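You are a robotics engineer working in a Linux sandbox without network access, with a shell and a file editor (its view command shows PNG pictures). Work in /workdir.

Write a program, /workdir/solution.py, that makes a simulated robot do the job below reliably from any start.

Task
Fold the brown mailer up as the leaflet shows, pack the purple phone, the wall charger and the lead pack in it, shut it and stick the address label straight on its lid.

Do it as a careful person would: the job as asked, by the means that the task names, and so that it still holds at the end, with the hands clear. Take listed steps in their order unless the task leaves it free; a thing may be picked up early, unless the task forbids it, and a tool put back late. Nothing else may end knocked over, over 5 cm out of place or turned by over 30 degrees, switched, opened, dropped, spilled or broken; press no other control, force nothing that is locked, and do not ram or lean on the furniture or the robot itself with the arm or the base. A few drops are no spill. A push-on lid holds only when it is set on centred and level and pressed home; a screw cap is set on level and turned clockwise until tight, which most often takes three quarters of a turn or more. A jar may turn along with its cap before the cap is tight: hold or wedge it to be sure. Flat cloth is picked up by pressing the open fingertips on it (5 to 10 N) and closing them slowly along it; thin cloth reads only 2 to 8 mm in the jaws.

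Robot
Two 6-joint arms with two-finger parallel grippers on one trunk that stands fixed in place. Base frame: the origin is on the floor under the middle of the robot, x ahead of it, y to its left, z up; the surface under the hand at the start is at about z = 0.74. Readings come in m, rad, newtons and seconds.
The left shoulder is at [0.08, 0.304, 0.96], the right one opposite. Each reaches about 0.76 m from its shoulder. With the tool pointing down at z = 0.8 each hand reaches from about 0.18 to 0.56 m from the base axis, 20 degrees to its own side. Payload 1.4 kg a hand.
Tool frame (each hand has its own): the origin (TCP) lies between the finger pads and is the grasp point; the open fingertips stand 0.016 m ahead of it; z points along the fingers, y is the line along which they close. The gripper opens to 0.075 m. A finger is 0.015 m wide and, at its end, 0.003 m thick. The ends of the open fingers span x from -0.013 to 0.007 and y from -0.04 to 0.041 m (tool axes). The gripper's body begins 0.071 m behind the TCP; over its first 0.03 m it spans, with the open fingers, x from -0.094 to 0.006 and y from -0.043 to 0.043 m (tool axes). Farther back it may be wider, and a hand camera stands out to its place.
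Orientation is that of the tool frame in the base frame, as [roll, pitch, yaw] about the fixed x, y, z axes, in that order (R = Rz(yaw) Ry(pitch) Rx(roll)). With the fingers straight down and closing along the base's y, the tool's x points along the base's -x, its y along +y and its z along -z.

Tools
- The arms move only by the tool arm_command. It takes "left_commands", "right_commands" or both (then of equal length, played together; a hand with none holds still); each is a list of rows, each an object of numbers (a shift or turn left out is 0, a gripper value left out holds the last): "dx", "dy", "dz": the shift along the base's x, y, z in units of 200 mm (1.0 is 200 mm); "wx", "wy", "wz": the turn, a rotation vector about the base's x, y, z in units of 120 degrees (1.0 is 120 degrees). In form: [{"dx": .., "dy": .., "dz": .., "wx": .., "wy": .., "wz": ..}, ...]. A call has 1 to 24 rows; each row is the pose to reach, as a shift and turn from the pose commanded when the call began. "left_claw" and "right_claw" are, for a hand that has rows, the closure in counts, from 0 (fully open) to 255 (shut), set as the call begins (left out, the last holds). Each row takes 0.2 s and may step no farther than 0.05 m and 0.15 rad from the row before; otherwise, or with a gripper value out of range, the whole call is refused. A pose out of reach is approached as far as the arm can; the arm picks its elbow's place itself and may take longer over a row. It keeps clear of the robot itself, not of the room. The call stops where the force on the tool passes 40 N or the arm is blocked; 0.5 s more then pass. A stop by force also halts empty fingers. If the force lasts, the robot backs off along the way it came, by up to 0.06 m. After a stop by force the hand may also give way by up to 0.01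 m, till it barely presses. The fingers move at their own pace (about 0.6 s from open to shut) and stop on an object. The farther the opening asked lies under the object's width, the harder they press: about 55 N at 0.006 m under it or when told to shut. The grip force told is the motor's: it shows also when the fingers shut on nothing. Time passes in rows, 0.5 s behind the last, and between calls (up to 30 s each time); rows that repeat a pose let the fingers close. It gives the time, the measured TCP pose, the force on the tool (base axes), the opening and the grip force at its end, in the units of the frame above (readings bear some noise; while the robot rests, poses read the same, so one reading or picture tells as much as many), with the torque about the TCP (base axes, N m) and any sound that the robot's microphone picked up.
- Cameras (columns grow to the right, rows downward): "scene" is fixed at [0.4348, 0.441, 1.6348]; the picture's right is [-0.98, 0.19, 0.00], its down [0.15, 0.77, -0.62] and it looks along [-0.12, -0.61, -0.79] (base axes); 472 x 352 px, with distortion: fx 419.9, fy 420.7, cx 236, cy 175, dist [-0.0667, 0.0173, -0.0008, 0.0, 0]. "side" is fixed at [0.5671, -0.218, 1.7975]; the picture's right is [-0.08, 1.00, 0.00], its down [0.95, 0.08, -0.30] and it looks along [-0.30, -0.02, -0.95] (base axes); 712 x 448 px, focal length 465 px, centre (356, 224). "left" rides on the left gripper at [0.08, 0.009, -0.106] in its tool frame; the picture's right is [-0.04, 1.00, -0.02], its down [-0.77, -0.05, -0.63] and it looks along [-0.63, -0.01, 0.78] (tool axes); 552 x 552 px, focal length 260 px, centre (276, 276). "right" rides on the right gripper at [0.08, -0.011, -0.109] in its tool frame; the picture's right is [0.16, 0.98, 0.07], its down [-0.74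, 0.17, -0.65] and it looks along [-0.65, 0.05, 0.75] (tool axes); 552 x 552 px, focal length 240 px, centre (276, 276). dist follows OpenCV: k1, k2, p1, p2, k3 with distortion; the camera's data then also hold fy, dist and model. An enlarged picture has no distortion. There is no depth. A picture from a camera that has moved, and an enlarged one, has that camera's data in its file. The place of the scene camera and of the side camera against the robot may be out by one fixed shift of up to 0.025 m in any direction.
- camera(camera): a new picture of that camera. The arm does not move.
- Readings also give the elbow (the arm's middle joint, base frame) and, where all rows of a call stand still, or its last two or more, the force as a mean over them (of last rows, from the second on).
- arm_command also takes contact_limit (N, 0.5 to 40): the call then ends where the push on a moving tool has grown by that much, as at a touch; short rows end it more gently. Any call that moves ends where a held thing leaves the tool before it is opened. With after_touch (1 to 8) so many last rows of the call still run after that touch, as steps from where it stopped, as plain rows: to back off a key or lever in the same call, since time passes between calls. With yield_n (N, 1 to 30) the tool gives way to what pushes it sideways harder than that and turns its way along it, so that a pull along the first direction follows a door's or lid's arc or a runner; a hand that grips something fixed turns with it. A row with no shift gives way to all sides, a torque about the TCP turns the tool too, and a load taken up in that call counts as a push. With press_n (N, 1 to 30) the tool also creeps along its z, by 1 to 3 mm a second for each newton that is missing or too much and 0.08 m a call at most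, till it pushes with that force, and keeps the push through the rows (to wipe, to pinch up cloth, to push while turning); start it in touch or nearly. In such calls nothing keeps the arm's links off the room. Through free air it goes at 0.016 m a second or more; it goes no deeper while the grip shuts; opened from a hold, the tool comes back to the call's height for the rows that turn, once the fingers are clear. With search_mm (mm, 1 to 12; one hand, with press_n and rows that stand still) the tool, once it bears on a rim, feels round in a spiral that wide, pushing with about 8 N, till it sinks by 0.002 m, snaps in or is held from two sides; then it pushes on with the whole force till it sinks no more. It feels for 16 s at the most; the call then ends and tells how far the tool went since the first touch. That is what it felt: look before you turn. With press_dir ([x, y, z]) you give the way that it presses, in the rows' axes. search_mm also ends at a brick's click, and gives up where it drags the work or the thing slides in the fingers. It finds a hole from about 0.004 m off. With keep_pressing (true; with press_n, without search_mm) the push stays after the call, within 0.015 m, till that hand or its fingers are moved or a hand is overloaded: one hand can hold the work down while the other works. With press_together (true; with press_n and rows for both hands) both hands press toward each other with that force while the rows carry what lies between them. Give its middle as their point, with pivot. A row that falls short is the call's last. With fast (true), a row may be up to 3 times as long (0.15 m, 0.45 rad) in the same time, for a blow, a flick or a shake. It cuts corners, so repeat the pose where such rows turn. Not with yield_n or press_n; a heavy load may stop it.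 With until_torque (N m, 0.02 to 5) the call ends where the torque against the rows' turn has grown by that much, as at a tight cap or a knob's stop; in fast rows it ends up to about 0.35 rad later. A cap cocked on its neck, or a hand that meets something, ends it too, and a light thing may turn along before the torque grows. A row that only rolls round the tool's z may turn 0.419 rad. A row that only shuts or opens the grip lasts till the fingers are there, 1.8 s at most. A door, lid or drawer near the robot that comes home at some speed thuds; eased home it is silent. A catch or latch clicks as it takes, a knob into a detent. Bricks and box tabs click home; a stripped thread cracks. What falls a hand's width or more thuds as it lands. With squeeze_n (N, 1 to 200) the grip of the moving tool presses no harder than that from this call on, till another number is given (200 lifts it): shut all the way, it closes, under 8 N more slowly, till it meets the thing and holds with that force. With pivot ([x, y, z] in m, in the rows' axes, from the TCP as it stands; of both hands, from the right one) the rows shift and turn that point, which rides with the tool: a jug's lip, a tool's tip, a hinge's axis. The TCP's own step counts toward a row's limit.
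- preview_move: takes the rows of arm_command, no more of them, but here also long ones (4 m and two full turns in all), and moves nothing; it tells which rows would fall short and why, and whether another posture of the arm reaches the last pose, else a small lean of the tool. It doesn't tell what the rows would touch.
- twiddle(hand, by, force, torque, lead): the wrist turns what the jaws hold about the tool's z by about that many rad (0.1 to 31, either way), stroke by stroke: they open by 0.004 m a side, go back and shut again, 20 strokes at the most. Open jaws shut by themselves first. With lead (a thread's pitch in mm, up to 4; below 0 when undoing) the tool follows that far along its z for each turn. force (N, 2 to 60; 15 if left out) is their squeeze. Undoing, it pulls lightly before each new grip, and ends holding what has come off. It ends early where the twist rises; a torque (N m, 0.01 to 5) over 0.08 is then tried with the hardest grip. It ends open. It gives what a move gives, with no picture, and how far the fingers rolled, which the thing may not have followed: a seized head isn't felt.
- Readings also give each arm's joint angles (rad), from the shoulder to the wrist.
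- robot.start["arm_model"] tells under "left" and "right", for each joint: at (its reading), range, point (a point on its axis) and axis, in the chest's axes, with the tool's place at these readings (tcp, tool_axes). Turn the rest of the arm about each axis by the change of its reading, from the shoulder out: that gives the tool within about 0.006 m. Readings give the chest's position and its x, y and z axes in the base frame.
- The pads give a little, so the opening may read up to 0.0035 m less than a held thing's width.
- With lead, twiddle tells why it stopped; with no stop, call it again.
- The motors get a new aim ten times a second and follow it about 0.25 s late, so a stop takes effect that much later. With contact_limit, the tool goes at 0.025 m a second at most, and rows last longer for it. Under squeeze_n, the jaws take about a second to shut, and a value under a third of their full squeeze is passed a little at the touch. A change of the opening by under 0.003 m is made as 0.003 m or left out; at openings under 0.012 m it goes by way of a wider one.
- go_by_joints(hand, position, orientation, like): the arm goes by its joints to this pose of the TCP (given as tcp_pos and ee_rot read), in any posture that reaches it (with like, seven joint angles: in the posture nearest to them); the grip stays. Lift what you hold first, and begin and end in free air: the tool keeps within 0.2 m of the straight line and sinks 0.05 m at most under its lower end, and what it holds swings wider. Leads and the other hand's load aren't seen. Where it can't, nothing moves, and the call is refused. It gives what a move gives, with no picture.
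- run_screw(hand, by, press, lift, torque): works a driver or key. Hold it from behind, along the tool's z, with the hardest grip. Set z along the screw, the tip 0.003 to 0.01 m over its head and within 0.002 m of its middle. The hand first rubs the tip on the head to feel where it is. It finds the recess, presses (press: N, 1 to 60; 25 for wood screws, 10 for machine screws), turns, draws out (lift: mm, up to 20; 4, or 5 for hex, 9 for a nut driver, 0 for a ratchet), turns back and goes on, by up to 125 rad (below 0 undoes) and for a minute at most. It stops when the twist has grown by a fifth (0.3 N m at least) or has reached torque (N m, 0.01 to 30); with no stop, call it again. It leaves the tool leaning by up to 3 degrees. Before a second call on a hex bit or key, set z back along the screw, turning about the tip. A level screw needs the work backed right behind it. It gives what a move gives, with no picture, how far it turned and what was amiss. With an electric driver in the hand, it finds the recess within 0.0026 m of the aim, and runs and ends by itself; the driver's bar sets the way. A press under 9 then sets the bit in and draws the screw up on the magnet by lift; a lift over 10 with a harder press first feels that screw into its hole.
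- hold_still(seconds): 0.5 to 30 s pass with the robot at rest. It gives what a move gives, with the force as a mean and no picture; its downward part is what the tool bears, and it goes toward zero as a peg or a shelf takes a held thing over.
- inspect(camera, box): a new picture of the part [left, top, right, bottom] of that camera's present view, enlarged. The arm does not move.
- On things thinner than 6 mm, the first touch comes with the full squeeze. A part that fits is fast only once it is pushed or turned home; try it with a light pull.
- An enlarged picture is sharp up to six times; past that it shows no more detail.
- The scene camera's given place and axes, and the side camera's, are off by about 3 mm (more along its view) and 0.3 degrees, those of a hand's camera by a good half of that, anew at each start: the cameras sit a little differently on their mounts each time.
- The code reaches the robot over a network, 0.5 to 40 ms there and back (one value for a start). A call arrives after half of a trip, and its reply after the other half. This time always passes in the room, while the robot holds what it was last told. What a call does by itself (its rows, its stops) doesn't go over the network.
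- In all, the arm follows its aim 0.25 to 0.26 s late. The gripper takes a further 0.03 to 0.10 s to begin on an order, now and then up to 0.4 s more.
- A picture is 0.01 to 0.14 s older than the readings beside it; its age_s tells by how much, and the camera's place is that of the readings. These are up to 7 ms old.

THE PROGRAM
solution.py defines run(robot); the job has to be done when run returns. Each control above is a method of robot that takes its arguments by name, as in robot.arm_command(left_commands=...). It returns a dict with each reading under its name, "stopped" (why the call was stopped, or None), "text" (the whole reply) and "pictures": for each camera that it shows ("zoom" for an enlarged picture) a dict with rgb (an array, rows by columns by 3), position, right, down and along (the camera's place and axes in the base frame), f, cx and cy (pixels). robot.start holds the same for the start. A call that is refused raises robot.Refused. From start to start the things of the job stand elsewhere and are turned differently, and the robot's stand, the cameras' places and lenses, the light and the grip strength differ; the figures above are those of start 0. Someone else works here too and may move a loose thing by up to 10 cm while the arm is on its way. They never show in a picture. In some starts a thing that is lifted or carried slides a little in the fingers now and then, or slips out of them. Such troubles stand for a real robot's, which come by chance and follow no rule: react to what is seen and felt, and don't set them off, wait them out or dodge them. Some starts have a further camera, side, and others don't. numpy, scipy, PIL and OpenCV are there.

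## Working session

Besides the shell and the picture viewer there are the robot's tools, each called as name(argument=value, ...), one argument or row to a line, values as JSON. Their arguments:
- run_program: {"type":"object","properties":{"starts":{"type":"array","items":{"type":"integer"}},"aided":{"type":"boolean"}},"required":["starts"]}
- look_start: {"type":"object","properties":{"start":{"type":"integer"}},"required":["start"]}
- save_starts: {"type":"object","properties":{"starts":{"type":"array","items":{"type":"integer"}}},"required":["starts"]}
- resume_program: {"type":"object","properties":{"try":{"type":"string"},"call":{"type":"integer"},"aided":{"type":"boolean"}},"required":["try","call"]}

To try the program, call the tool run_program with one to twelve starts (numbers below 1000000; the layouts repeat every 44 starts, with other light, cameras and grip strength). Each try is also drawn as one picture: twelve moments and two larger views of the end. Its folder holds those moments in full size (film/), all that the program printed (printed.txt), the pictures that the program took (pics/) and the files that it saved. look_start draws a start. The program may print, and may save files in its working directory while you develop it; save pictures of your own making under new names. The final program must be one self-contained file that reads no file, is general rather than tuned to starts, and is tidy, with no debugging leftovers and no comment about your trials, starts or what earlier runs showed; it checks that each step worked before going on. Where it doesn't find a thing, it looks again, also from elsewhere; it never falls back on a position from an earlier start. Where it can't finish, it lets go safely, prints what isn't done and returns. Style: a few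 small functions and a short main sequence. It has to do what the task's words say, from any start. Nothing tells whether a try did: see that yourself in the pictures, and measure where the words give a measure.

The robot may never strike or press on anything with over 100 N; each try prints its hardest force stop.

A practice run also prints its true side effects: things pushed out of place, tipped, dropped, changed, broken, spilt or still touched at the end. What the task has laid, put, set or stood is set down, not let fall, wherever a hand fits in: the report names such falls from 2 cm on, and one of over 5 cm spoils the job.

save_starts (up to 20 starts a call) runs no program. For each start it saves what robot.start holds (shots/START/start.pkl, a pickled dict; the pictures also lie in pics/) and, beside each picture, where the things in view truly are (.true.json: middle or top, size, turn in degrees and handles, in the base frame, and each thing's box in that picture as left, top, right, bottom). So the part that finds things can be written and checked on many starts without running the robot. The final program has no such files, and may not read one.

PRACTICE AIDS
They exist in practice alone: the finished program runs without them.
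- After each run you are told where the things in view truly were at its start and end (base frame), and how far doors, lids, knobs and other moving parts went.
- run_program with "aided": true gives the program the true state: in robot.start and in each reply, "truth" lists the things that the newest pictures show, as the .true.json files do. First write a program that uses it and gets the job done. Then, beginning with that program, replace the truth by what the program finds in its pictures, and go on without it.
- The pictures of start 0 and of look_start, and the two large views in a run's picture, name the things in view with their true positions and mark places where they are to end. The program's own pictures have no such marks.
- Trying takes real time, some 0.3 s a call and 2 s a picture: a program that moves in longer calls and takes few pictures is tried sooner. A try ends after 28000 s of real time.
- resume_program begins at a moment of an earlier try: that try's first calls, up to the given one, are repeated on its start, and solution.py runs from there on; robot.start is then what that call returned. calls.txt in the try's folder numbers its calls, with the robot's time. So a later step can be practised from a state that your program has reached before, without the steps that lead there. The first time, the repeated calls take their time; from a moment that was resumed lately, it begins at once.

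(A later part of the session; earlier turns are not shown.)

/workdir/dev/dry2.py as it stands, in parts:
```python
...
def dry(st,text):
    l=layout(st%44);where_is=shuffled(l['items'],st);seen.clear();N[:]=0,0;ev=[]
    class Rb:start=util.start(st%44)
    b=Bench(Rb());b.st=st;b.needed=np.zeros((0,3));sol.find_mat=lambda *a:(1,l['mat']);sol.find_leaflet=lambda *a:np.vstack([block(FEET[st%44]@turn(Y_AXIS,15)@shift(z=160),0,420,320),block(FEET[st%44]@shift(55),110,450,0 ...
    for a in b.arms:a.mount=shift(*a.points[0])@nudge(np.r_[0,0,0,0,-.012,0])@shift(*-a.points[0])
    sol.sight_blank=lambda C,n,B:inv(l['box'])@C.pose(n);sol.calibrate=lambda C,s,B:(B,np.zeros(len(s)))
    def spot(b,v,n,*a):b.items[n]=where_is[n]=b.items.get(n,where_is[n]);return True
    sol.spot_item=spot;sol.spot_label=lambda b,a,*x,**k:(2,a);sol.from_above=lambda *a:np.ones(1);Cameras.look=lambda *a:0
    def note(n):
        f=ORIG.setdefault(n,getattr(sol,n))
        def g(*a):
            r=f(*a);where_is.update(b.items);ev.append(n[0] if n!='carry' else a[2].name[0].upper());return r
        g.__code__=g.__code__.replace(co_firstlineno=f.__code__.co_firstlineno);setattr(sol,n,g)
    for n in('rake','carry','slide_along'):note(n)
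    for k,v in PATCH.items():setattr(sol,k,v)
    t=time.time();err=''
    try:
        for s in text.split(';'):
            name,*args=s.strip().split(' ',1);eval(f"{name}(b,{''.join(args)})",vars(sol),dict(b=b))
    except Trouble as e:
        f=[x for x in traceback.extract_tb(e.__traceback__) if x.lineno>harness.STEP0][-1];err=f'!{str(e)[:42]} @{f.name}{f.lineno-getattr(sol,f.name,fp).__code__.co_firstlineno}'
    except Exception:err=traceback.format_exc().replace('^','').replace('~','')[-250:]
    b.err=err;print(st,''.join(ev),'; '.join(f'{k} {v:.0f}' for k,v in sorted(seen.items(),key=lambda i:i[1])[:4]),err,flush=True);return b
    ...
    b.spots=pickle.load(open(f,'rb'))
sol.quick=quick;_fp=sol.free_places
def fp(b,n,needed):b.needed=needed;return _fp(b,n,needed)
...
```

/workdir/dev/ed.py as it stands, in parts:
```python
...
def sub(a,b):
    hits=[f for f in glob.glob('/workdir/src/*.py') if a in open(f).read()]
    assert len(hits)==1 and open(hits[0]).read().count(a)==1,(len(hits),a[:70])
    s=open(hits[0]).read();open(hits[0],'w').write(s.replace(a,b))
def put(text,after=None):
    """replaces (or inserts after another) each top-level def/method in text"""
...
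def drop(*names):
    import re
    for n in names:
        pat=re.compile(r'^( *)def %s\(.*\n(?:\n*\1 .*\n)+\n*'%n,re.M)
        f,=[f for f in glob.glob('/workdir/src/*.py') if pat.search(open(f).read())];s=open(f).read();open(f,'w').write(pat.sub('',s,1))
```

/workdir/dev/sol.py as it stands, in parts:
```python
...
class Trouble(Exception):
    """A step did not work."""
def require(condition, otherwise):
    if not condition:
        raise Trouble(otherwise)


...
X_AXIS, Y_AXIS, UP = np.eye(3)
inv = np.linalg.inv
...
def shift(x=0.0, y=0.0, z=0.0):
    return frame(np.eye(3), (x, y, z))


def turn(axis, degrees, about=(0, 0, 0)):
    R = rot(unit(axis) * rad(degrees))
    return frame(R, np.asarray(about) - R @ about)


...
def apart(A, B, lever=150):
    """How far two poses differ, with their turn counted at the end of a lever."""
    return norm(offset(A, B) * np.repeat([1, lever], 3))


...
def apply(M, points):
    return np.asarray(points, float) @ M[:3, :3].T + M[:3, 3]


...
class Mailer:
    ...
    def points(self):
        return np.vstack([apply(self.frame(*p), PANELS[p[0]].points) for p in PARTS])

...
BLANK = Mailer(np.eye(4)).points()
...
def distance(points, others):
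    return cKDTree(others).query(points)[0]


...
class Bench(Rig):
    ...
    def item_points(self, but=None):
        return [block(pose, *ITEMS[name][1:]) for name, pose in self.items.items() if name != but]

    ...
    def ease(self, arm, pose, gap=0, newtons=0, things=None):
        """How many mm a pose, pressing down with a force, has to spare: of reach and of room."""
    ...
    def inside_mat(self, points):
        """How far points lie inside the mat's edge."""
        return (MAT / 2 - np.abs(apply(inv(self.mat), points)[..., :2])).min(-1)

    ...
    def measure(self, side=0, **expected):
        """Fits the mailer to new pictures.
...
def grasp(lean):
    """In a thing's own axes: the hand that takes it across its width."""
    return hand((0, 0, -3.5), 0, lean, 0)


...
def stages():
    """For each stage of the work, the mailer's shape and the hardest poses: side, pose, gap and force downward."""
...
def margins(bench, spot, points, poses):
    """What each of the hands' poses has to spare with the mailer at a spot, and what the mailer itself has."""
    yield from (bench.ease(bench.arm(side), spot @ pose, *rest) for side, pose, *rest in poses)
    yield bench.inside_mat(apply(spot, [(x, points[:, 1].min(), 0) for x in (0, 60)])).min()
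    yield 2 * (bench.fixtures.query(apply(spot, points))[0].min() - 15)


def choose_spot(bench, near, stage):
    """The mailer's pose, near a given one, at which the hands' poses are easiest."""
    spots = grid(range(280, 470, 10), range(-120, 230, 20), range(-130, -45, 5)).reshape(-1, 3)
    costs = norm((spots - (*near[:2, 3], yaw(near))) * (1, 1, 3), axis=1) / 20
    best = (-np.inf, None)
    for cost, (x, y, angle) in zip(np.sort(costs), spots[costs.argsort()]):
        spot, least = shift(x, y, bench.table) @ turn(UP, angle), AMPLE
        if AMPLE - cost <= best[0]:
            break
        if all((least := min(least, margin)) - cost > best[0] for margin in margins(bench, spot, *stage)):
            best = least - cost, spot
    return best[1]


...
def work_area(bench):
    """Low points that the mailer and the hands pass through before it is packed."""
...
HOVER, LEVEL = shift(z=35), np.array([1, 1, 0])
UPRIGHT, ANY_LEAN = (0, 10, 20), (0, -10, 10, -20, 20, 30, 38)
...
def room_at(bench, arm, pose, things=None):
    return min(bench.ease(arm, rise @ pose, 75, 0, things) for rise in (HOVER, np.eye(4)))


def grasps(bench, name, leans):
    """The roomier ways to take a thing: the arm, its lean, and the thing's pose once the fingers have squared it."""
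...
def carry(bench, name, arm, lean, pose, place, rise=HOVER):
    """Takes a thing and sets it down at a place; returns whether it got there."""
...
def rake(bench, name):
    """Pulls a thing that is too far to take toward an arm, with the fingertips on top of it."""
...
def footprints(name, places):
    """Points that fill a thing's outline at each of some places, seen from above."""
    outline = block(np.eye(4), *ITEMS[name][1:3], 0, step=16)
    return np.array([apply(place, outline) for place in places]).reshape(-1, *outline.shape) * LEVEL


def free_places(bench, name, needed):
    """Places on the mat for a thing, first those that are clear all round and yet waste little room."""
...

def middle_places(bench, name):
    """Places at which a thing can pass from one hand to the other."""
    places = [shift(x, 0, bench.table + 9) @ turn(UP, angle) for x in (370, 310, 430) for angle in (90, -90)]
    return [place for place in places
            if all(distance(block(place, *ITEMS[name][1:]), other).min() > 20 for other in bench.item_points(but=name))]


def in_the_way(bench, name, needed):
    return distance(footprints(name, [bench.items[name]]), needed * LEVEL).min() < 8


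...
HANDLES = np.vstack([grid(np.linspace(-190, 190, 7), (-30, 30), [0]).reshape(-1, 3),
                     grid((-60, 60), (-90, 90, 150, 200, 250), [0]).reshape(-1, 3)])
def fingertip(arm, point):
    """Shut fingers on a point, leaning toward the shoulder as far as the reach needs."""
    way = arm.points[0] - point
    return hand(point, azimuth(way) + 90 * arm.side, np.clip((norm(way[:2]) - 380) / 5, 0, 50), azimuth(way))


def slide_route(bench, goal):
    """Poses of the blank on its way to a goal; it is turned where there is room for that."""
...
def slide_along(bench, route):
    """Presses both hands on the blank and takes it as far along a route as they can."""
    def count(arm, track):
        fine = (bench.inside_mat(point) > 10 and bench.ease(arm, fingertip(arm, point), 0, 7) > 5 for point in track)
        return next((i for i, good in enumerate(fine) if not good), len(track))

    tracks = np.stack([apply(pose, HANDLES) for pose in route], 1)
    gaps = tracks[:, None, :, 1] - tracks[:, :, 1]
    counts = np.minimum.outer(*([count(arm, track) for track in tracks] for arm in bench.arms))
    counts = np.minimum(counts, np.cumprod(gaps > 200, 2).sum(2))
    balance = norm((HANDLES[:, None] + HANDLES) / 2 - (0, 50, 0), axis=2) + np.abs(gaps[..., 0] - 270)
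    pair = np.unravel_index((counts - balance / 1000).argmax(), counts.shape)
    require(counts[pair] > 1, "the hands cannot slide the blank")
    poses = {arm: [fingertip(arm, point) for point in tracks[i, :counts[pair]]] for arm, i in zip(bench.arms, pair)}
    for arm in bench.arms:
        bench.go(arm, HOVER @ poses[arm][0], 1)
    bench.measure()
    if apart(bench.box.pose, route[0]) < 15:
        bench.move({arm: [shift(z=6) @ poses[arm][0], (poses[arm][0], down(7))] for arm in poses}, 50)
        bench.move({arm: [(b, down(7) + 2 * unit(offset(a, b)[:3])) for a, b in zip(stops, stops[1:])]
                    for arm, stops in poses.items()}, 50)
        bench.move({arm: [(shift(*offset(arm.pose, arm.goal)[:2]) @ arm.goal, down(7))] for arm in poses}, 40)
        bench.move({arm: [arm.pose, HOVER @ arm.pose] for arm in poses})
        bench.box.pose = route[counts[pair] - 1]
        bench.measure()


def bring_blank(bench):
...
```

View /tmp/m.png

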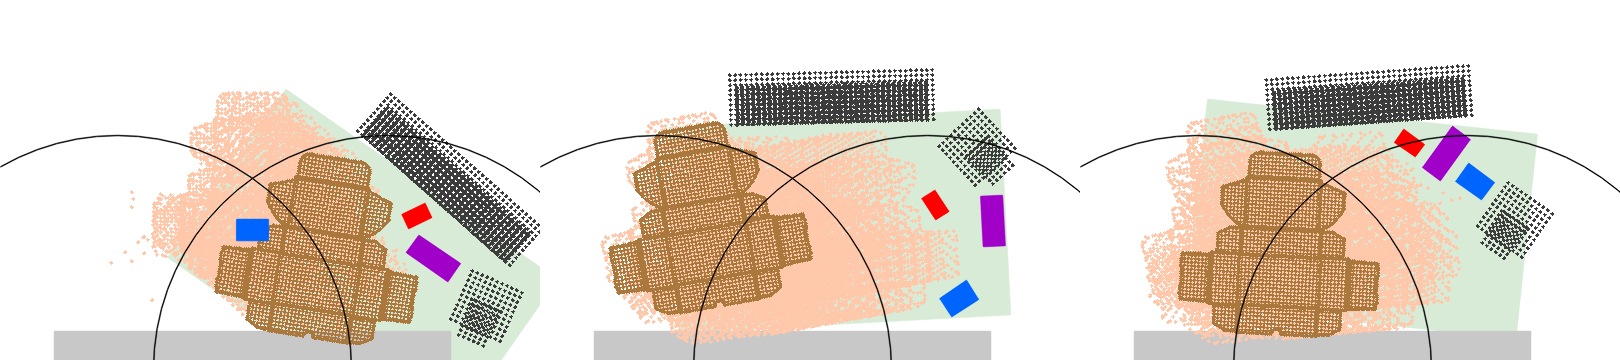

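```bash
cd /workdir && grep -n "^BLANK" src/*.py | cut -c1-200; ./py - <<'E'
from ed import *
sub("range(280, 470, 10), range(-120, 230, 20)","range(280, 450, 10), range(-120, 170, 20)")
sub("    yield 2 * (bench.fixtures.query(apply(spot, points))[0].min() - 15)","    gap = bench.fixtures.query(apply(spot, points))[0].min()\n    yield min(gap - 8, 4 * gap - 50)")
put('''def vacant(bench, name, places):
    others = [points * LEVEL for points in bench.item_points(but=name)]
    return [place for place, points in zip(places, footprints(name, places))
            if all(distance(points, other).min() > 20 for other in others)]


def middle_places(bench, name):
    """Places at which a thing can pass from one hand to the other."""
    return vacant(bench, name, [shift(x, 0, bench.table + 9) @ turn(UP, angle)
                                for x, angle in product((370, 300, 440), (90, -90))])


def seats(bench, name):
    """Places on the flat blank, where a thing rides along when that is slid."""
    spots = (0, 0), (0, 80), (0, -80), (-135, 0), (135, 0), (0, 160), (0, 240)
    return vacant(bench, name, [bench.box.pose @ shift(*spot, 9) @ turn(UP, angle)
                                for spot, angle in product(spots, (0, 180))])


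def rides(bench, name):
    return distance(footprints(name, [bench.items[name]]), apply(bench.box.pose, BLANK) * LEVEL).max() < 12
'''.replace('def middle_places','def middle_placez'),'free_places')
drop('middle_places');sub('middle_placez','middle_places')
put('''def relocate(bench, name, places, leans=()):
    """Gets a thing a step nearer to the first of the places that a hand reaches, with one of the leans if given."""
    ways = grasps(bench, name, ANY_LEAN)
    if not ways:
        return rake(bench, name)
    move = next(((arm, lean, pose, place) for place in places + middle_places(bench, name)
                 for arm, lean, pose in ways if room_at(bench, arm, place @ grasp(lean)) > 11
                 and any(room_at(bench, arm, place @ grasp(later)) > 11 for later in leans or [lean])), None)
    require(move, f"there is no room to put the {name} aside")
    carry(bench, name, *move)


def park(bench, name, needed, leans=()):
    """Gets a thing clear of the points that the work needs, and to where it can be taken with one of the leans."""
    for _ in range(7):
        if not in_the_way(bench, name, needed) and (not leans or grasps(bench, name, leans)):
            return
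        relocate(bench, name, free_places(bench, name, needed), leans)
    raise Trouble(f"the {name} could not be put aside")
''','in_the_way')
put('''def clear_route(bench, route, later):
    """Puts what lies in the blank's way aside for good, or else on the blank."""
    swept = np.vstack([apply(pose, BLANK[::3]) for pose in route])
    for name, _ in product(nearest_first(bench), range(5)):
        if in_the_way(bench, name, swept) and not rides(bench, name):
            relocate(bench, name, free_places(bench, name, np.vstack([swept, later])) + seats(bench, name))


def bring_blank(bench):
    """Slides the blank to where its front wall is lifted, and clears the room that the folding needs."""
    goal, later = bench.spots["front lift"], work_area(bench)
    for attempt in range(10):
        here, there = (min(margins(bench, pose, *stages()["front lift"])) for pose in (bench.box.pose, goal))
        if apart(bench.box.pose, goal) < 45 and here > min(there, 8) - 2 * attempt:
            for name in nearest_first(bench):
                park(bench, name, np.vstack([later, bench.box.points()]))
            return
        route = slide_route(bench, goal)
        clear_route(bench, route, later)
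        slide_along(bench, route)
    raise Trouble("the blank could not be brought in front of the arms")
''','slide_along')
put('''def nearest_first(bench):
    return sorted(bench.items, key=lambda name: bench.items[name][0, 3])
''','in_the_way')
sub('''        fine = (bench.inside_mat(point) > 10 and bench.ease(arm, fingertip(arm, point), 0, 7) > 5 for point in track)
''','''        fine = (bench.inside_mat(point) > 10 and bench.ease(arm, fingertip(arm, point), 0, 7, things) > 5
                for point in track)
''')
sub('''    tracks = np.stack([apply(pose, HANDLES) for pose in route], 1)
''','''    things = cKDTree(np.vstack([bench.fixtures.data, *bench.item_points()]))
    riders = {name: inv(route[0]) @ pose for name, pose in bench.items.items() if rides(bench, name)}
    tracks = np.stack([apply(pose, HANDLES) for pose in route], 1)
''')
sub('''        bench.box.pose = route[counts[pair] - 1]
        bench.measure()
''','''        bench.box.pose = route[counts[pair] - 1]
        bench.measure()
        bench.items.update({name: bench.box.pose @ pose for name, pose in riders.items()})
''')
E
./build; time ./py dev/dry2.py "quick;bring_blank" | sort -n | tr '\n' '|'
```

```text
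src/5_survey.py:4:BLANK_MIDDLE = shift(y=70)
src/5_survey.py:5:BLANK = Mailer(np.eye(4)).points()
0 RLRsR  |1 s  |2 RRLsss HANDS slide_alon18 6 |3 RRLsR  |4 Ls  |5 LsL  |6 LLsL  |7 LLrrLs  |8 Ls  |9 LLs  |10 sL  |11 LsL  |12 RRLsR BEAMr carry15 14 |13 LLsR  |14 LLRs  |15 LLs  |16 LsL  |17 LLsR  |18 LLLsssRRR  |19 LsL  |20 LLs  |21 LRLsR  |22 sL  |23 RRrLsR  |24 LLsL  |25 RssLR  |26 LsL  |27 RLRs  |28 RLRs  |29 LLsL  |30 Ls  |31 LLLssRR  |32 LLsrL  |33 sLL  |34 LLsL  |35 LsL  |36 LLs  |37 LLsL  |38 LLs  |39 LsL  |40 LrLsR  |41 LsL  |42 LLLs  |43 LLs  |
real	3m9.094s
user	6m12.621s
sys	0m0.627s
```

```bash
cd /workdir && ./do "JOBS"
```

```text
(no output)
```

run_program(
  starts=[88,101,107,118,106,98],
  aided=true,
)

```text
start 88: the program ran to its end; ended at 362 s after 278 calls; force stops 0; side effects: none; picture: runs/104_start88/film.png
truly, at the start (base frame, m): brown mailer middle [0.249, -0.142, 0.736], turned -99.0 degrees; purple phone middle [0.326, 0.041, 0.744], turned -117.0 degrees; brown mailer inside top [0.253, -0.143, 0.737], turned -99.0 degrees; wall charger middle [0.565, -0.019, 0.743], turned 119.0 degrees; lead pack middle [0.619, -0.162, 0.743], turned 68.0 degrees; address label middle [0.164, -0.503, 0.81], turned -114.0 degrees; brown mailer right inner wall middle [0.218, -0.328, 0.736], turned to -0.0 degrees (shut 90.0, open 0.0); brown mailer right wall top middle [0.223, -0.295, 0.736], turned to -0.0 degrees (shut 90.0, open 0.0); brown mailer right back ear middle [0.314, -0.268, 0.736], turned to 0.0 degrees (shut 90.0, open 0.0); brown mailer right outer wall middle [0.229, -0.263, 0.736], turned to -0.0 degrees (shut 90.0, open 0.0); brown mailer right lid wing middle [0.403, -0.275, 0.736], turned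 to 0.0 degrees (shut 90.0, open 0.0); label feeder middle [0.201, -0.519, 0.772], turned -114.0 degrees; brown mailer right front ear middle [0.146, -0.24, 0.736], turned to -0.0 degrees (shut 90.0, open 0.0); leaflet middle [0.511, -0.468, 0.867], turned -132.0 degrees; brown mailer back wall middle [0.335, -0.156, 0.736], turned to 0.0 degrees (shut 90.0, open 0.0); brown mailer lid middle [0.419, -0.17, 0.736], turned to -0.0 degrees (shut 90.0, open 0.0)
truly, at the end (base frame, m): brown mailer middle [0.249, -0.142, 0.736], turned -99.0 degrees; purple phone middle [0.282, -0.401, 0.742], turned 114.0 degrees; brown mailer inside top [0.253, -0.143, 0.737], turned -99.0 degrees; wall charger middle [0.247, -0.127, 0.745], turned 81.0 degrees; lead pack middle [0.651, -0.22, 0.743], turned 69.0 degrees; address label middle [0.164, -0.503, 0.81], turned -114.0 degrees; brown mailer right back ear middle [0.315, -0.268, 0.736], turned to 0.0 degrees (shut 90.0, open 0.0); brown mailer right outer wall middle [0.229, -0.263, 0.736], turned to 0.0 degrees (shut 90.0, open 0.0); brown mailer right wall top middle [0.223, -0.295, 0.736], turned to -0.0 degrees (shut 90.0, open 0.0); brown mailer right inner wall middle [0.218, -0.328, 0.736], turned to -0.0 degrees (shut 90.0, open 0.0); brown mailer back wall middle [0.335, -0.156, 0.736], turned to -0.0 degrees (shut 90.0, open 0.0); brown mailer right lid wing middle [0.403, -0.275, 0.736], turned to 0.0 degrees (shut 90.0, open 0.0); brown mailer right front ear middle [0.146, -0.24, 0.736], turned to 0.0 degrees (shut 90.0, open 0.0); brown mailer lid middle [0.419, -0.17, 0.736], turned to -0.0 degrees (shut 90.0, open 0.0); brown mailer front wall middle [0.163, -0.128, 0.736], turned to 0.0 degrees (shut 90.0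, open 0.0); brown mailer left inner wall middle [0.279, 0.043, 0.736], turned to 0.0 degrees (shut 90.0, open 0.0)
truly, parts that move: brown mailer right inner wall turns from 90 (shut) to 0 (open) degrees: -0 at the start, -0 to -0 on the way, -0 at the end; brown mailer right wall top turns from 90 (shut) to 0 (open) degrees: -0 at the start, -0 to -0 on the way, -0 at the end; brown mailer right back ear turns from 90 (shut) to 0 (open) degrees: 0 at the start, 0 to 0 on the way, 0 at the end; brown mailer right outer wall turns from 90 (shut) to 0 (open) degrees: -0 at the start, -0 to -0 on the way, 0 at the end; brown mailer right lid wing turns from 90 (shut) to 0 (open) degrees: 0 at the start, 0 to 0 on the way, 0 at the end; brown mailer right front ear turns from 90 (shut) to 0 (open) degrees: -0 at the start, -0 to -0 on the way, 0 at the end; brown mailer back wall turns from 90 (shut) to 0 (open) degrees: 0 at the start, 0 to 0 on the way, -0 at the end; brown mailer lid turns from 90 (shut) to 0 (open) degrees: -0 at the start, -0 to -0 on the way, -0 at the end

start 101: the program ran to its end; ended at 957 s after 681 calls; force stops 0; side effects: none; picture: runs/104_start101/film.png
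truly, at the start (base frame, m): brown mailer middle [0.354, 0.026, 0.745], turned -102.0 degrees; purple phone middle [0.264, 0.221, 0.751], turned -90.0 degrees; brown mailer inside top [0.358, 0.025, 0.746], turned -102.0 degrees; wall charger middle [0.579, 0.225, 0.752], turned -28.0 degrees; lead pack middle [0.51, 0.142, 0.753], turned 92.0 degrees; address label middle [0.239, -0.412, 0.819], turned -72.0 degrees; brown mailer right outer wall middle [0.329, -0.094, 0.745], turned to -0.0 degrees (shut 90.0, open 0.0); brown mailer right wall top middle [0.322, -0.126, 0.745], turned to -0.0 degrees (shut 90.0, open 0.0); brown mailer right inner wall middle [0.315, -0.158, 0.745], turned to -0.0 degrees (shut 90.0, open 0.0); brown mailer right front ear middle [0.247, -0.068, 0.745], turned to -0.0 degrees (shut 90.0, open 0.0); brown mailer right back ear middle [0.414, -0.102, 0.745], turned to 0.0 degrees (shut 90.0, open 0.0); brown mailer left inner wall middle [0.392, 0.21, 0.745], turned to 0.0 degrees (shut 90.0, open 0.0); brown mailer left wall top middle [0.385, 0.178, 0.745], turned to 0.0 degrees (shut 90.0, open 0.0); brown mailer left front ear middle [0.293, 0.154, 0.745], turned to -0.0 degrees (shut 90.0, open 0.0); brown mailer left outer wall middle [0.379, 0.145, 0.745], turned to 0.0 degrees (shut 90.0, open 0.0); brown mailer front wall middle [0.269, 0.043, 0.745], turned to 0.0 degrees (shut 90.0, open 0.0)
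truly, at the end (base frame, m): brown mailer middle [0.515, -0.147, 0.745], turned -95.0 degrees; purple phone middle [0.485, -0.141, 0.753], turned -5.0 degrees; brown mailer inside top [0.519, -0.147, 0.746], turned -95.0 degrees; wall charger middle [0.487, -0.091, 0.777], turned -94.0 degrees; lead pack middle [0.489, -0.138, 0.769], turned 86.0 degrees; address label middle [0.239, -0.412, 0.819], turned -72.0 degrees; label feeder middle [0.277, -0.4, 0.781], turned -72.0 degrees; brown mailer right lid wing middle [0.553, -0.231, 0.867], turned to 96.1 degrees (shut 90.0, open 0.0); brown mailer right wall top middle [0.507, -0.235, 0.807], turned to 89.0 degrees (shut 90.0, open 0.0); brown mailer right front ear middle [0.475, -0.232, 0.775], turned to 89.5 degrees (shut 90.0, open 0.0); brown mailer front wall middle [0.459, -0.142, 0.776], turned to 89.3 degrees (shut 90.0, open 0.0); brown mailer tuck flap middle [0.6, -0.155, 0.941], turned to 0.7 degrees (shut 90.0, open 0.0); brown mailer right outer wall middle [0.507, -0.238, 0.776], turned to 89.6 degrees (shut 90.0, open 0.0); brown mailer right inner wall middle [0.507, -0.233, 0.777], turned to 90.3 degrees (shut 90.0, open 0.0); brown mailer lid middle [0.583, -0.153, 0.86], turned to -12.5 degrees (shut 90.0, open 0.0); brown mailer right back ear middle [0.538, -0.238, 0.774], turned to 89.5 degrees (shut 90.0, open 0.0)
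truly, parts that move: brown mailer right outer wall turns from 90 (shut) to 0 (open) degrees: -0 at the start, -0 to 90.4 on the way, 89.6 at the end; brown mailer right wall top turns from 90 (shut) to 0 (open) degrees: -0 at the start, -0 to 104 on the way, 89 at the end; brown mailer right inner wall turns from 90 (shut) to 0 (open) degrees: -0 at the start, -0 to 106.9 on the way, 90.3 at the end; brown mailer right front ear turns from 90 (shut) to 0 (open) degrees: -0 at the start, -13.1 to 154.5 on the way, 89.5 at the end; brown mailer right back ear turns from 90 (shut) to 0 (open) degrees: 0 at the start, -5 to 150.2 on the way, 89.5 at the end; brown mailer left inner wall turns from 90 (shut) to 0 (open) degrees: 0 at the start, -0.1 to 96 on the way, 91.3 at the end; brown mailer left wall top turns from 90 (shut) to 0 (open) degrees: 0 at the start, 0 to 103.3 on the way, 89.1 at the end; brown mailer left front ear turns from 90 (shut) to 0 (open) degrees: -0 at the start, -13.1 to 148.3 on the way, 89.5 at the end

start 107: the program ran to its end; ended at 900 s after 645 calls; force stops 1, the hardest at 76 N; side effects: none; picture: runs/104_start107/film.png
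truly, at the start (base frame, m): brown mailer middle [0.309, 0.024, 0.739], turned -78.0 degrees; purple phone middle [0.239, 0.296, 0.745], turned 164.0 degrees; brown mailer inside top [0.313, 0.025, 0.74], turned -78.0 degrees; wall charger middle [0.534, 0.355, 0.746], turned 12.0 degrees; lead pack middle [0.352, 0.325, 0.746], turned -103.0 degrees; address label middle [0.48, -0.188, 0.813], turned -82.0 degrees; brown mailer front wall middle [0.224, 0.006, 0.739], turned to 0.0 degrees (shut 90.0, open 0.0); brown mailer right front ear middle [0.248, -0.104, 0.739], turned to -0.0 degrees (shut 90.0, open 0.0); brown mailer right outer wall middle [0.333, -0.096, 0.739], turned to -0.0 degrees (shut 90.0, open 0.0); brown mailer right wall top middle [0.34, -0.128, 0.739], turned to 0.0 degrees (shut 90.0, open 0.0); brown mailer back wall middle [0.394, 0.041, 0.739], turned to -0.0 degrees (shut 90.0, open 0.0); brown mailer right inner wall middle [0.347, -0.16, 0.739], turned to 0.0 degrees (shut 90.0, open 0.0); brown mailer right back ear middle [0.415, -0.07, 0.739], turned to 0.0 degrees (shut 90.0, open 0.0); brown mailer left front ear middle [0.202, 0.117, 0.739], turned to -0.0 degrees (shut 90.0, open 0.0); brown mailer left inner wall middle [0.271, 0.208, 0.739], turned to 0.0 degrees (shut 90.0, open 0.0); brown mailer left outer wall middle [0.284, 0.143, 0.739], turned to -0.0 degrees (shut 90.0, open 0.0)
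truly, at the end (base frame, m): brown mailer middle [0.375, 0.019, 0.739], turned -94.0 degrees; purple phone middle [0.36, 0.023, 0.747], turned 175.0 degrees; brown mailer inside top [0.379, 0.019, 0.74], turned -94.0 degrees; wall charger middle [0.359, 0.015, 0.779], turned -95.0 degrees; lead pack middle [0.36, 0.021, 0.763], turned 85.0 degrees; address label middle [0.373, -0.011, 0.8], turned -94.0 degrees; blue lead middle [0.379, -0.475, 0.74]; blue phone plug middle [0.483, -0.436, 0.742], turned -84.0 degrees; black lead middle [0.39, -0.589, 0.74]; blue usb plug middle [0.49, -0.491, 0.742], turned -84.0 degrees; black banana plug middle [0.498, -0.549, 0.743], turned -84.0 degrees; brown mailer left wall top middle [0.38, 0.108, 0.801], turned to 88.1 degrees (shut 90.0, open 0.0); brown mailer left front ear middle [0.349, 0.11, 0.769], turned to 89.5 degrees (shut 90.0, open 0.0); brown mailer left outer wall middle [0.381, 0.11, 0.77], turned to 89.6 degrees (shut 90.0, open 0.0); brown mailer left inner wall middle [0.38, 0.105, 0.771], turned to 91.2 degrees (shut 90.0, open 0.0); brown mailer left lid wing middle [0.38, 0.1, 0.776], turned to 93.5 degrees (shut 90.0, open 0.0)
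truly, parts that move: brown mailer front wall turns from 90 (shut) to 0 (open) degrees: 0 at the start, 0 to 147.1 on the way, 89.3 at the end; brown mailer right front ear turns from 90 (shut) to 0 (open) degrees: -0 at the start, -12.9 to 151 on the way, 89.5 at the end; brown mailer right outer wall turns from 90 (shut) to 0 (open) degrees: -0 at the start, -0 to 90.4 on the way, 89.6 at the end; brown mailer right wall top turns from 90 (shut) to 0 (open) degrees: 0 at the start, 0 to 104 on the way, 88.4 at the end; brown mailer back wall turns from 90 (shut) to 0 (open) degrees: -0 at the start, -2 to 148.1 on the way, 91.1 at the end; brown mailer right inner wall turns from 90 (shut) to 0 (open) degrees: 0 at the start, 0 to 95.5 on the way, 91.7 at the end; brown mailer right back ear turns from 90 (shut) to 0 (open) degrees: 0 at the start, -5.4 to 151.1 on the way, 89.5 at the end; brown mailer left front ear turns from 90 (shut) to 0 (open) degrees: -0 at the start, -12.9 to 152.8 on the way, 89.5 at the end

start 118: the program ran to its end; ended at 997 s after 704 calls; force stops 1, the hardest at 40 N; side effects: none; picture: runs/104_start118/film.png
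truly, at the start (base frame, m): brown mailer middle [0.235, 0.097, 0.737], turned -80.0 degrees; purple phone middle [0.491, 0.331, 0.744], turned -79.0 degrees; brown mailer inside top [0.239, 0.098, 0.738], turned -80.0 degrees; wall charger middle [0.25, 0.412, 0.744], turned 158.0 degrees; lead pack middle [0.392, 0.44, 0.744], turned 106.0 degrees; address label middle [0.402, -0.199, 0.811], turned -60.0 degrees; brown mailer right outer wall middle [0.256, -0.023, 0.737], turned to -0.0 degrees (shut 90.0, open 0.0); brown mailer right wall top middle [0.262, -0.056, 0.737], turned to 0.0 degrees (shut 90.0, open 0.0); brown mailer right back ear middle [0.339, 0.001, 0.737], turned to 0.0 degrees (shut 90.0, open 0.0); brown mailer right inner wall middle [0.268, -0.088, 0.737], turned to 0.0 degrees (shut 90.0, open 0.0); brown mailer right front ear middle [0.171, -0.029, 0.737], turned to -0.0 degrees (shut 90.0, open 0.0); brown mailer back wall middle [0.321, 0.112, 0.737], turned to -0.0 degrees (shut 90.0, open 0.0); brown mailer front wall middle [0.15, 0.082, 0.737], turned to -0.0 degrees (shut 90.0, open 0.0); brown mailer right lid wing middle [0.425, 0.023, 0.737], turned to 0.0 degrees (shut 90.0, open 0.0); brown mailer left inner wall middle [0.203, 0.282, 0.737], turned to 0.0 degrees (shut 90.0, open 0.0); brown mailer lid middle [0.406, 0.127, 0.737], turned to -0.0 degrees (shut 90.0, open 0.0)
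truly, at the end (base frame, m): brown mailer middle [0.398, 0.019, 0.737], turned -98.0 degrees; purple phone middle [0.382, 0.026, 0.746], turned 165.0 degrees; brown mailer inside top [0.402, 0.018, 0.738], turned -98.0 degrees; wall charger middle [0.386, 0.037, 0.777], turned 81.0 degrees; lead pack middle [0.383, 0.028, 0.761], turned 82.0 degrees; address label middle [0.396, -0.01, 0.799], turned -95.0 degrees; blue lead middle [0.399, -0.373, 0.738]; black lead middle [0.423, -0.485, 0.738]; blue usb plug middle [0.51, -0.377, 0.741], turned -77.0 degrees; blue phone plug middle [0.497, -0.322, 0.74], turned -77.0 degrees; black banana plug middle [0.525, -0.433, 0.742], turned -77.0 degrees; label feeder middle [0.474, -0.197, 0.774], turned -83.0 degrees; black banana plug middle [0.537, -0.487, 0.742], turned -77.0 degrees; brown mailer left wall top middle [0.41, 0.107, 0.799], turned to 88.3 degrees (shut 90.0, open 0.0); brown mailer left front ear middle [0.379, 0.111, 0.767], turned to 89.5 degrees (shut 90.0, open 0.0); red banana plug middle [0.551, -0.545, 0.742], turned -77.0 degrees
truly, parts that move: brown mailer right outer wall turns from 90 (shut) to 0 (open) degrees: -0 at the start, -0 to 90.4 on the way, 89.6 at the end; brown mailer right wall top turns from 90 (shut) to 0 (open) degrees: 0 at the start, -0.1 to 104 on the way, 88.5 at the end; brown mailer right back ear turns from 90 (shut) to 0 (open) degrees: 0 at the start, -5.2 to 151.5 on the way, 89.5 at the end; brown mailer right inner wall turns from 90 (shut) to 0 (open) degrees: 0 at the start, 0 to 107.9 on the way, 90.8 at the end; brown mailer right front ear turns from 90 (shut) to 0 (open) degrees: -0 at the start, -13 to 151.9 on the way, 89.5 at the end; brown mailer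 back wall turns from 90 (shut) to 0 (open) degrees: -0 at the start, -1 to 147.8 on the way, 91.2 at the end; brown mailer front wall turns from 90 (shut) to 0 (open) degrees: -0 at the start, -0 to 147.2 on the way, 89.2 at the end; brown mailer right lid wing turns from 90 (shut) to 0 (open) degrees: 0 at the start, -1.8 to 169.6 on the way, 96.3 at the end

start 106: the program ran to its end; ended at 989 s after 935 calls; force stops 0; side effects: none; picture: runs/104_start106/film.png
truly, at the start (base frame, m): brown mailer middle [0.302, -0.148, 0.738], turned -86.0 degrees; purple phone middle [0.491, 0.089, 0.745], turned -121.0 degrees; brown mailer inside top [0.306, -0.148, 0.739], turned -86.0 degrees; wall charger middle [0.359, 0.212, 0.745], turned -44.0 degrees; lead pack middle [0.525, 0.219, 0.745], turned 143.0 degrees; address label middle [0.524, -0.438, 0.812], turned -47.0 degrees; brown mailer left inner wall middle [0.287, 0.039, 0.738], turned to 0.0 degrees (shut 90.0, open 0.0); brown mailer left wall top middle [0.29, 0.007, 0.738], turned to 0.0 degrees (shut 90.0, open 0.0); brown mailer left outer wall middle [0.292, -0.027, 0.738], turned to -0.0 degrees (shut 90.0, open 0.0); brown mailer right outer wall middle [0.312, -0.27, 0.738], turned to -0.0 degrees (shut 90.0, open 0.0); brown mailer left back ear middle [0.378, -0.029, 0.738], turned to 0.0 degrees (shut 90.0, open 0.0); brown mailer right back ear middle [0.396, -0.254, 0.738], turned to 0.0 degrees (shut 90.0, open 0.0); brown mailer right wall top middle [0.314, -0.303, 0.738], turned to 0.0 degrees (shut 90.0, open 0.0); brown mailer back wall middle [0.389, -0.141, 0.738], turned to -0.0 degrees (shut 90.0, open 0.0); brown mailer right front ear middle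 [0.226, -0.268, 0.738], turned to -0.0 degrees (shut 90.0, open 0.0); brown mailer right inner wall middle [0.317, -0.336, 0.738], turned to 0.0 degrees (shut 90.0, open 0.0)
truly, at the end (base frame, m): brown mailer middle [0.33, 0.105, 0.738], turned -66.0 degrees; purple phone middle [0.415, -0.363, 0.745], turned -178.0 degrees; brown mailer inside top [0.334, 0.107, 0.739], turned -66.0 degrees; wall charger middle [0.333, 0.099, 0.747], turned -66.0 degrees; lead pack middle [0.399, 0.137, 0.747], turned 115.0 degrees; address label middle [0.524, -0.438, 0.812], turned -47.0 degrees; brown mailer left wall top middle [0.267, 0.247, 0.738], turned to 0.1 degrees (shut 90.0, open 0.0); brown mailer left inner wall middle [0.254, 0.277, 0.738], turned to -0.0 degrees (shut 90.0, open 0.0); brown mailer left outer wall middle [0.281, 0.216, 0.738], turned to -0.0 degrees (shut 90.0, open 0.0); brown mailer left back ear middle [0.362, 0.243, 0.738], turned to 0.0 degrees (shut 90.0, open 0.0); brown mailer left front ear middle [0.206, 0.173, 0.738], turned to 0.0 degrees (shut 90.0, open 0.0); brown mailer left lid wing middle [0.446, 0.273, 0.738], turned to 0.0 degrees (shut 90.0, open 0.0); brown mailer back wall middle [0.41, 0.141, 0.738], turned to 0.0 degrees (shut 90.0, open 0.0); brown mailer front wall middle [0.251, 0.07, 0.738], turned to -0.0 degrees (shut 90.0, open 0.0); brown mailer right front ear middle [0.299, -0.033, 0.738], turned to 0.0 degrees (shut 90.0, open 0.0); brown mailer right inner wall middle [0.407, -0.067, 0.738], turned to 0.2 degrees (shut 90.0, open 0.0)
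truly, parts that move: brown mailer left inner wall turns from 90 (shut) to 0 (open) degrees: 0 at the start, -0.2 to 0 on the way, -0 at the end; brown mailer left wall top turns from 90 (shut) to 0 (open) degrees: 0 at the start, -0.1 to 0.1 on the way, 0.1 at the end; brown mailer left outer wall turns from 90 (shut) to 0 (open) degrees: -0 at the start, -0 to 0.2 on the way, -0 at the end; brown mailer right outer wall turns from 90 (shut) to 0 (open) degrees: -0 at the start, -0 to -0 on the way, -0 at the end; brown mailer left back ear turns from 90 (shut) to 0 (open) degrees: 0 at the start, 0 to 0 on the way, 0 at the end; brown mailer right back ear turns from 90 (shut) to 0 (open) degrees: 0 at the start, 0 to 0.1 on the way, 0.1 at the end; brown mailer right wall top turns from 90 (shut) to 0 (open) degrees: 0 at the start, -0.2 to 0.4 on the way, 0.4 at the end; brown mailer back wall turns from 90 (shut) to 0 (open) degrees: -0 at the start, -0 to -0 on the way, 0 at the end

start 98: the program ran to its end; ended at 948 s after 676 calls; force stops 0; side effects: none; picture: runs/104_start98/film.png
truly, at the start (base frame, m): brown mailer middle [0.32, 0.075, 0.75], turned -48.0 degrees; purple phone middle [0.35, 0.418, 0.757], turned 109.0 degrees; brown mailer inside top [0.323, 0.078, 0.751], turned -48.0 degrees; wall charger middle [0.212, 0.356, 0.757], turned -58.0 degrees; lead pack middle [0.545, 0.36, 0.757], turned -84.0 degrees; address label middle [0.38, -0.252, 0.824], turned -74.0 degrees; brown mailer front wall middle [0.256, 0.016, 0.75], turned to 0.0 degrees (shut 90.0, open 0.0); brown mailer left lid wing middle [0.378, 0.27, 0.75], turned to 0.0 degrees (shut 90.0, open 0.0); brown mailer left back ear middle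 [0.307, 0.216, 0.75], turned to 0.0 degrees (shut 90.0, open 0.0); brown mailer left front ear middle [0.181, 0.101, 0.75], turned to -0.0 degrees (shut 90.0, open 0.0); brown mailer right front ear middle [0.334, -0.066, 0.75], turned to -0.0 degrees (shut 90.0, open 0.0); brown mailer left outer wall middle [0.238, 0.165, 0.75], turned to -0.0 degrees (shut 90.0, open 0.0); brown mailer right outer wall middle [0.403, -0.015, 0.75], turned to -0.0 degrees (shut 90.0, open 0.0); brown mailer back wall middle [0.385, 0.134, 0.75], turned to -0.0 degrees (shut 90.0, open 0.0); brown mailer left wall top middle [0.216, 0.19, 0.75], turned to 0.0 degrees (shut 90.0, open 0.0); brown mailer left inner wall middle [0.194, 0.214, 0.75], turned to 0.0 degrees (shut 90.0, open 0.0)
truly, at the end (base frame, m): brown mailer middle [0.369, 0.003, 0.75], turned -97.0 degrees; purple phone middle [0.349, 0.007, 0.759], turned -9.0 degrees; brown mailer inside top [0.373, 0.003, 0.751], turned -97.0 degrees; wall charger middle [0.35, -0.003, 0.79], turned -99.0 degrees; lead pack middle [0.351, 0.008, 0.774], turned -98.0 degrees; address label middle [0.366, -0.027, 0.812], turned -91.0 degrees; blue lead middle [0.368, -0.421, 0.751]; black lead middle [0.383, -0.534, 0.751]; label feeder middle [0.418, -0.241, 0.787], turned -74.0 degrees; blue phone plug middle [0.471, -0.378, 0.753], turned -82.0 degrees; blue usb plug middle [0.479, -0.433, 0.754], turned -82.0 degrees; black banana plug middle [0.489, -0.49, 0.755], turned -82.0 degrees; black banana plug middle [0.497, -0.546, 0.755], turned -82.0 degrees; brown mailer left wall top middle [0.379, 0.091, 0.812], turned to 87.6 degrees (shut 90.0, open 0.0); brown mailer right wall top middle [0.358, -0.085, 0.812], turned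 to 88.3 degrees (shut 90.0, open 0.0); brown mailer left front ear middle [0.348, 0.095, 0.78], turned to 89.5 degrees (shut 90.0, open 0.0)
truly, parts that move: brown mailer front wall turns from 90 (shut) to 0 (open) degrees: 0 at the start, 0 to 148.4 on the way, 89.2 at the end; brown mailer left lid wing turns from 90 (shut) to 0 (open) degrees: 0 at the start, 0 to 157.7 on the way, 89.6 at the end; brown mailer left back ear turns from 90 (shut) to 0 (open) degrees: 0 at the start, -26.4 to 144.3 on the way, 89.5 at the end; brown mailer left front ear turns from 90 (shut) to 0 (open) degrees: -0 at the start, -15.7 to 153.4 on the way, 89.5 at the end; brown mailer right front ear turns from 90 (shut) to 0 (open) degrees: -0 at the start, -15.7 to 153 on the way, 89.5 at the end; brown mailer left outer wall turns from 90 (shut) to 0 (open) degrees: -0 at the start, -0 to 90.4 on the way, 89.6 at the end; brown mailer right outer wall turns from 90 (shut) to 0 (open) degrees: -0 at the start, -1.5 to 90.4 on the way, 89.6 at the end; brown mailer back wall turns from 90 (shut) to 0 (open) degrees: -0 at the start, -2.6 to 148.2 on the way, 91.2 at the end
```

```bash
cd /workdir; ./last | cut -c1-230 | awk '{k=$0; gsub(/[0-9]+/,"",k); if(c[k]++<2 || /^##|^END/)print}'; grep -h "stopped" runs/104_*/log.txt | cut -c1-160
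```

```text
## 104_start101: prep#58 raise_fron#222 raise_back#272 fold_left_#374 fold_right#456 place_for_#465 pack#577 place_for_#577 fold_wings#613 JOBS#681 
T fold_tuck 619 the mailer was lost from sight
the mailer was lost from sight
the mailer was lost from sight
GAVE UP shutting it
END t957 phone -3 -30 8 90 | pack -7 -27 24 -179 | charg -53 -33 32 1 t44 | label 288 -252 74 23 | 89 89 -12 1 90 90 90 90 96 85 90 90 89 89 90 91
## 104_start106: prep#58 JOBS#935 
T raise_front_wall 126 left hand (row 5: the arm would meet the other arm; short by 0.032 m and 0.035 rad)
While letting go: right hand (row 2: the arm would meet the other arm; short by 0.02 m and 0.017 rad)
T raise_front_wall 283 the blank could not be brought in front of the arms
T raise_front_wall 443 the blank could not be brought in front of the arms
GAVE UP folding the mailer
END t989 phone 462 -113 7 -112 | pack -1 76 9 -179 | charg 7 0 9 0 | label 575 -44 74 19 | -0 0 -0 0 0 0 0 0 0 0 -0 -0 0 0 0 -0
## 104_start107: prep#58 raise_fron#185 raise_back#230 fold_left_#338 fold_right#416 place_for_#419 pack#478 place_for_#478 fold_wings#514 fold_tuck#536 shut_lid#569 stick_labe#639 JOBS#639 
NEAR 296 hold_back/take_back_4 7
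T stick_label 581 stopped in row 3 (right hand): the force on the tool passed its limit at 76 N
NEAR 586 achieve/let_go4 1
NEAR 587 achieve/let_go4 7
END t899 phone -3 -15 8 -91 | pack -1 -15 24 179 | charg 5 -16 40 -1 | label 30 0 61 0 | 89 91 91 88 90 90 90 90 90 94 90 90 88 88 92 91
## 104_start118: prep#58 raise_fron#222 raise_back#277 fold_left_#387 fold_right#469 place_for_#478 pack#539 place_for_#539 fold_wings#592 fold_tuck#614 shut_lid#647 stick_labe#698 JOBS#698 
T raise_front_wall 153 stopped in row 1 (right hand): the force on the tool passed its limit at 40 N
NEAR 249 lift_back/steer5 -17
NEAR 289 raise_sid/hold16 -15
NEAR 387 achieve/fold_left_10 6
NEAR 413 raise_sid/fold_ear7 4
NEAR 434 raise_sid/lift_side_4 -3
NEAR 436 raise_sid/lift_side_6 -10
NEAR 634 shut_lid/tuck_in11 4
NEAR 635 shut_lid/tuck_in13 7
END t996 phone -5 -17 9 -97 | pack -7 -16 24 180 | charg -16 -14 40 179 | label 29 2 62 3 | 89 91 91 89 90 90 90 90 96 94 90 90 88 88 91 91
## 104_start88: prep#59 JOBS#278 
T raise_front_wall 122 not found: lead pack
not found: lead pack
not found: lead pack
GAVE UP folding the mailer
END t362 phone 251 73 6 -147 | pack 14 409 7 168 | charg -15 -4 9 180 | label 370 -27 74 -15 | 0 -0 -0 0 0 0 0 0 0 0 0 0 -0 -0 -0 0
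## 104_start98: prep#58 raise_fron#201 raise_back#256 fold_left_#349 fold_right#432 place_for_#441 pack#532 place_for_#532 fold_wings#568 fold_tuck#590 shut_lid#623 stick_labe#670 JOBS#670 
NEAR 398 raise_sid/lift_side_6 1
END t947 phone -2 -20 9 88 | pack -3 -18 24 -1 | charg 8 -18 40 -2 | label 30 1 62 6 | 89 91 91 89 90 90 90 90 94 90 90 90 88 88 91 92
  ! stopped in row 3 (right hand): the held thing left the tool; the commanded pose is now the measured one
  ! stopped in row 3 (left hand): the held thing left the tool; the commanded pose is now the measured one
  ! stopped in row 3 (right hand): the held thing left the tool; the commanded pose is now the measured one
  ! stopped in row 2 (left hand): the held thing left the tool; the commanded pose is now the measured one
  ! stopped in row 10 (right hand): the held thing left the tool; the commanded pose is now the measured one
  ! stopped in row 4 (left hand): the held thing left the tool; the commanded pose is now the measured one
  ! stopped in row 4 (right hand): the held thing left the tool; the commanded pose is now the measured one
  ! stopped in row 3 (right hand): the held thing left the tool; the commanded pose is now the measured one
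  ! stopped in row 3 (right hand): the force on the tool passed its limit at 76 N (the readings are from after the stop); the commande
TROUBLE in stick_label 581 Trouble: stopped in row 3 (right hand): the force on the tool passed its limit at 76 N (the readings are from after the stop); the co
  ! stopped in row 1 (right hand): the force on the tool passed its limit at 40 N (the readings are from after the stop); the commande
TROUBLE in raise_front_wall 153 Trouble: stopped in row 1 (right hand): the force on the tool passed its limit at 40 N (the readings are from after the stop); t
  ! stopped in row 4 (left hand): the held thing left the tool; the commanded pose is now the measured one
  ! stopped in row 3 (left hand): the held thing left the tool; the commanded pose is now the measured one
  ! stopped in row 4 (right hand): the held thing left the tool; the commanded pose is now the measured one
  ! stopped in row 3 (left hand): the held thing left the tool; the commanded pose is now the measured one
  ! stopped in row 4 (right hand): the held thing left the tool; the commanded pose is now the measured one
  ! stopped in row 3 (right hand): the held thing left the tool; the commanded pose is now the measured one
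  ! stopped in row 10 (left hand): the held thing left the tool; the commanded pose is now the measured one
```

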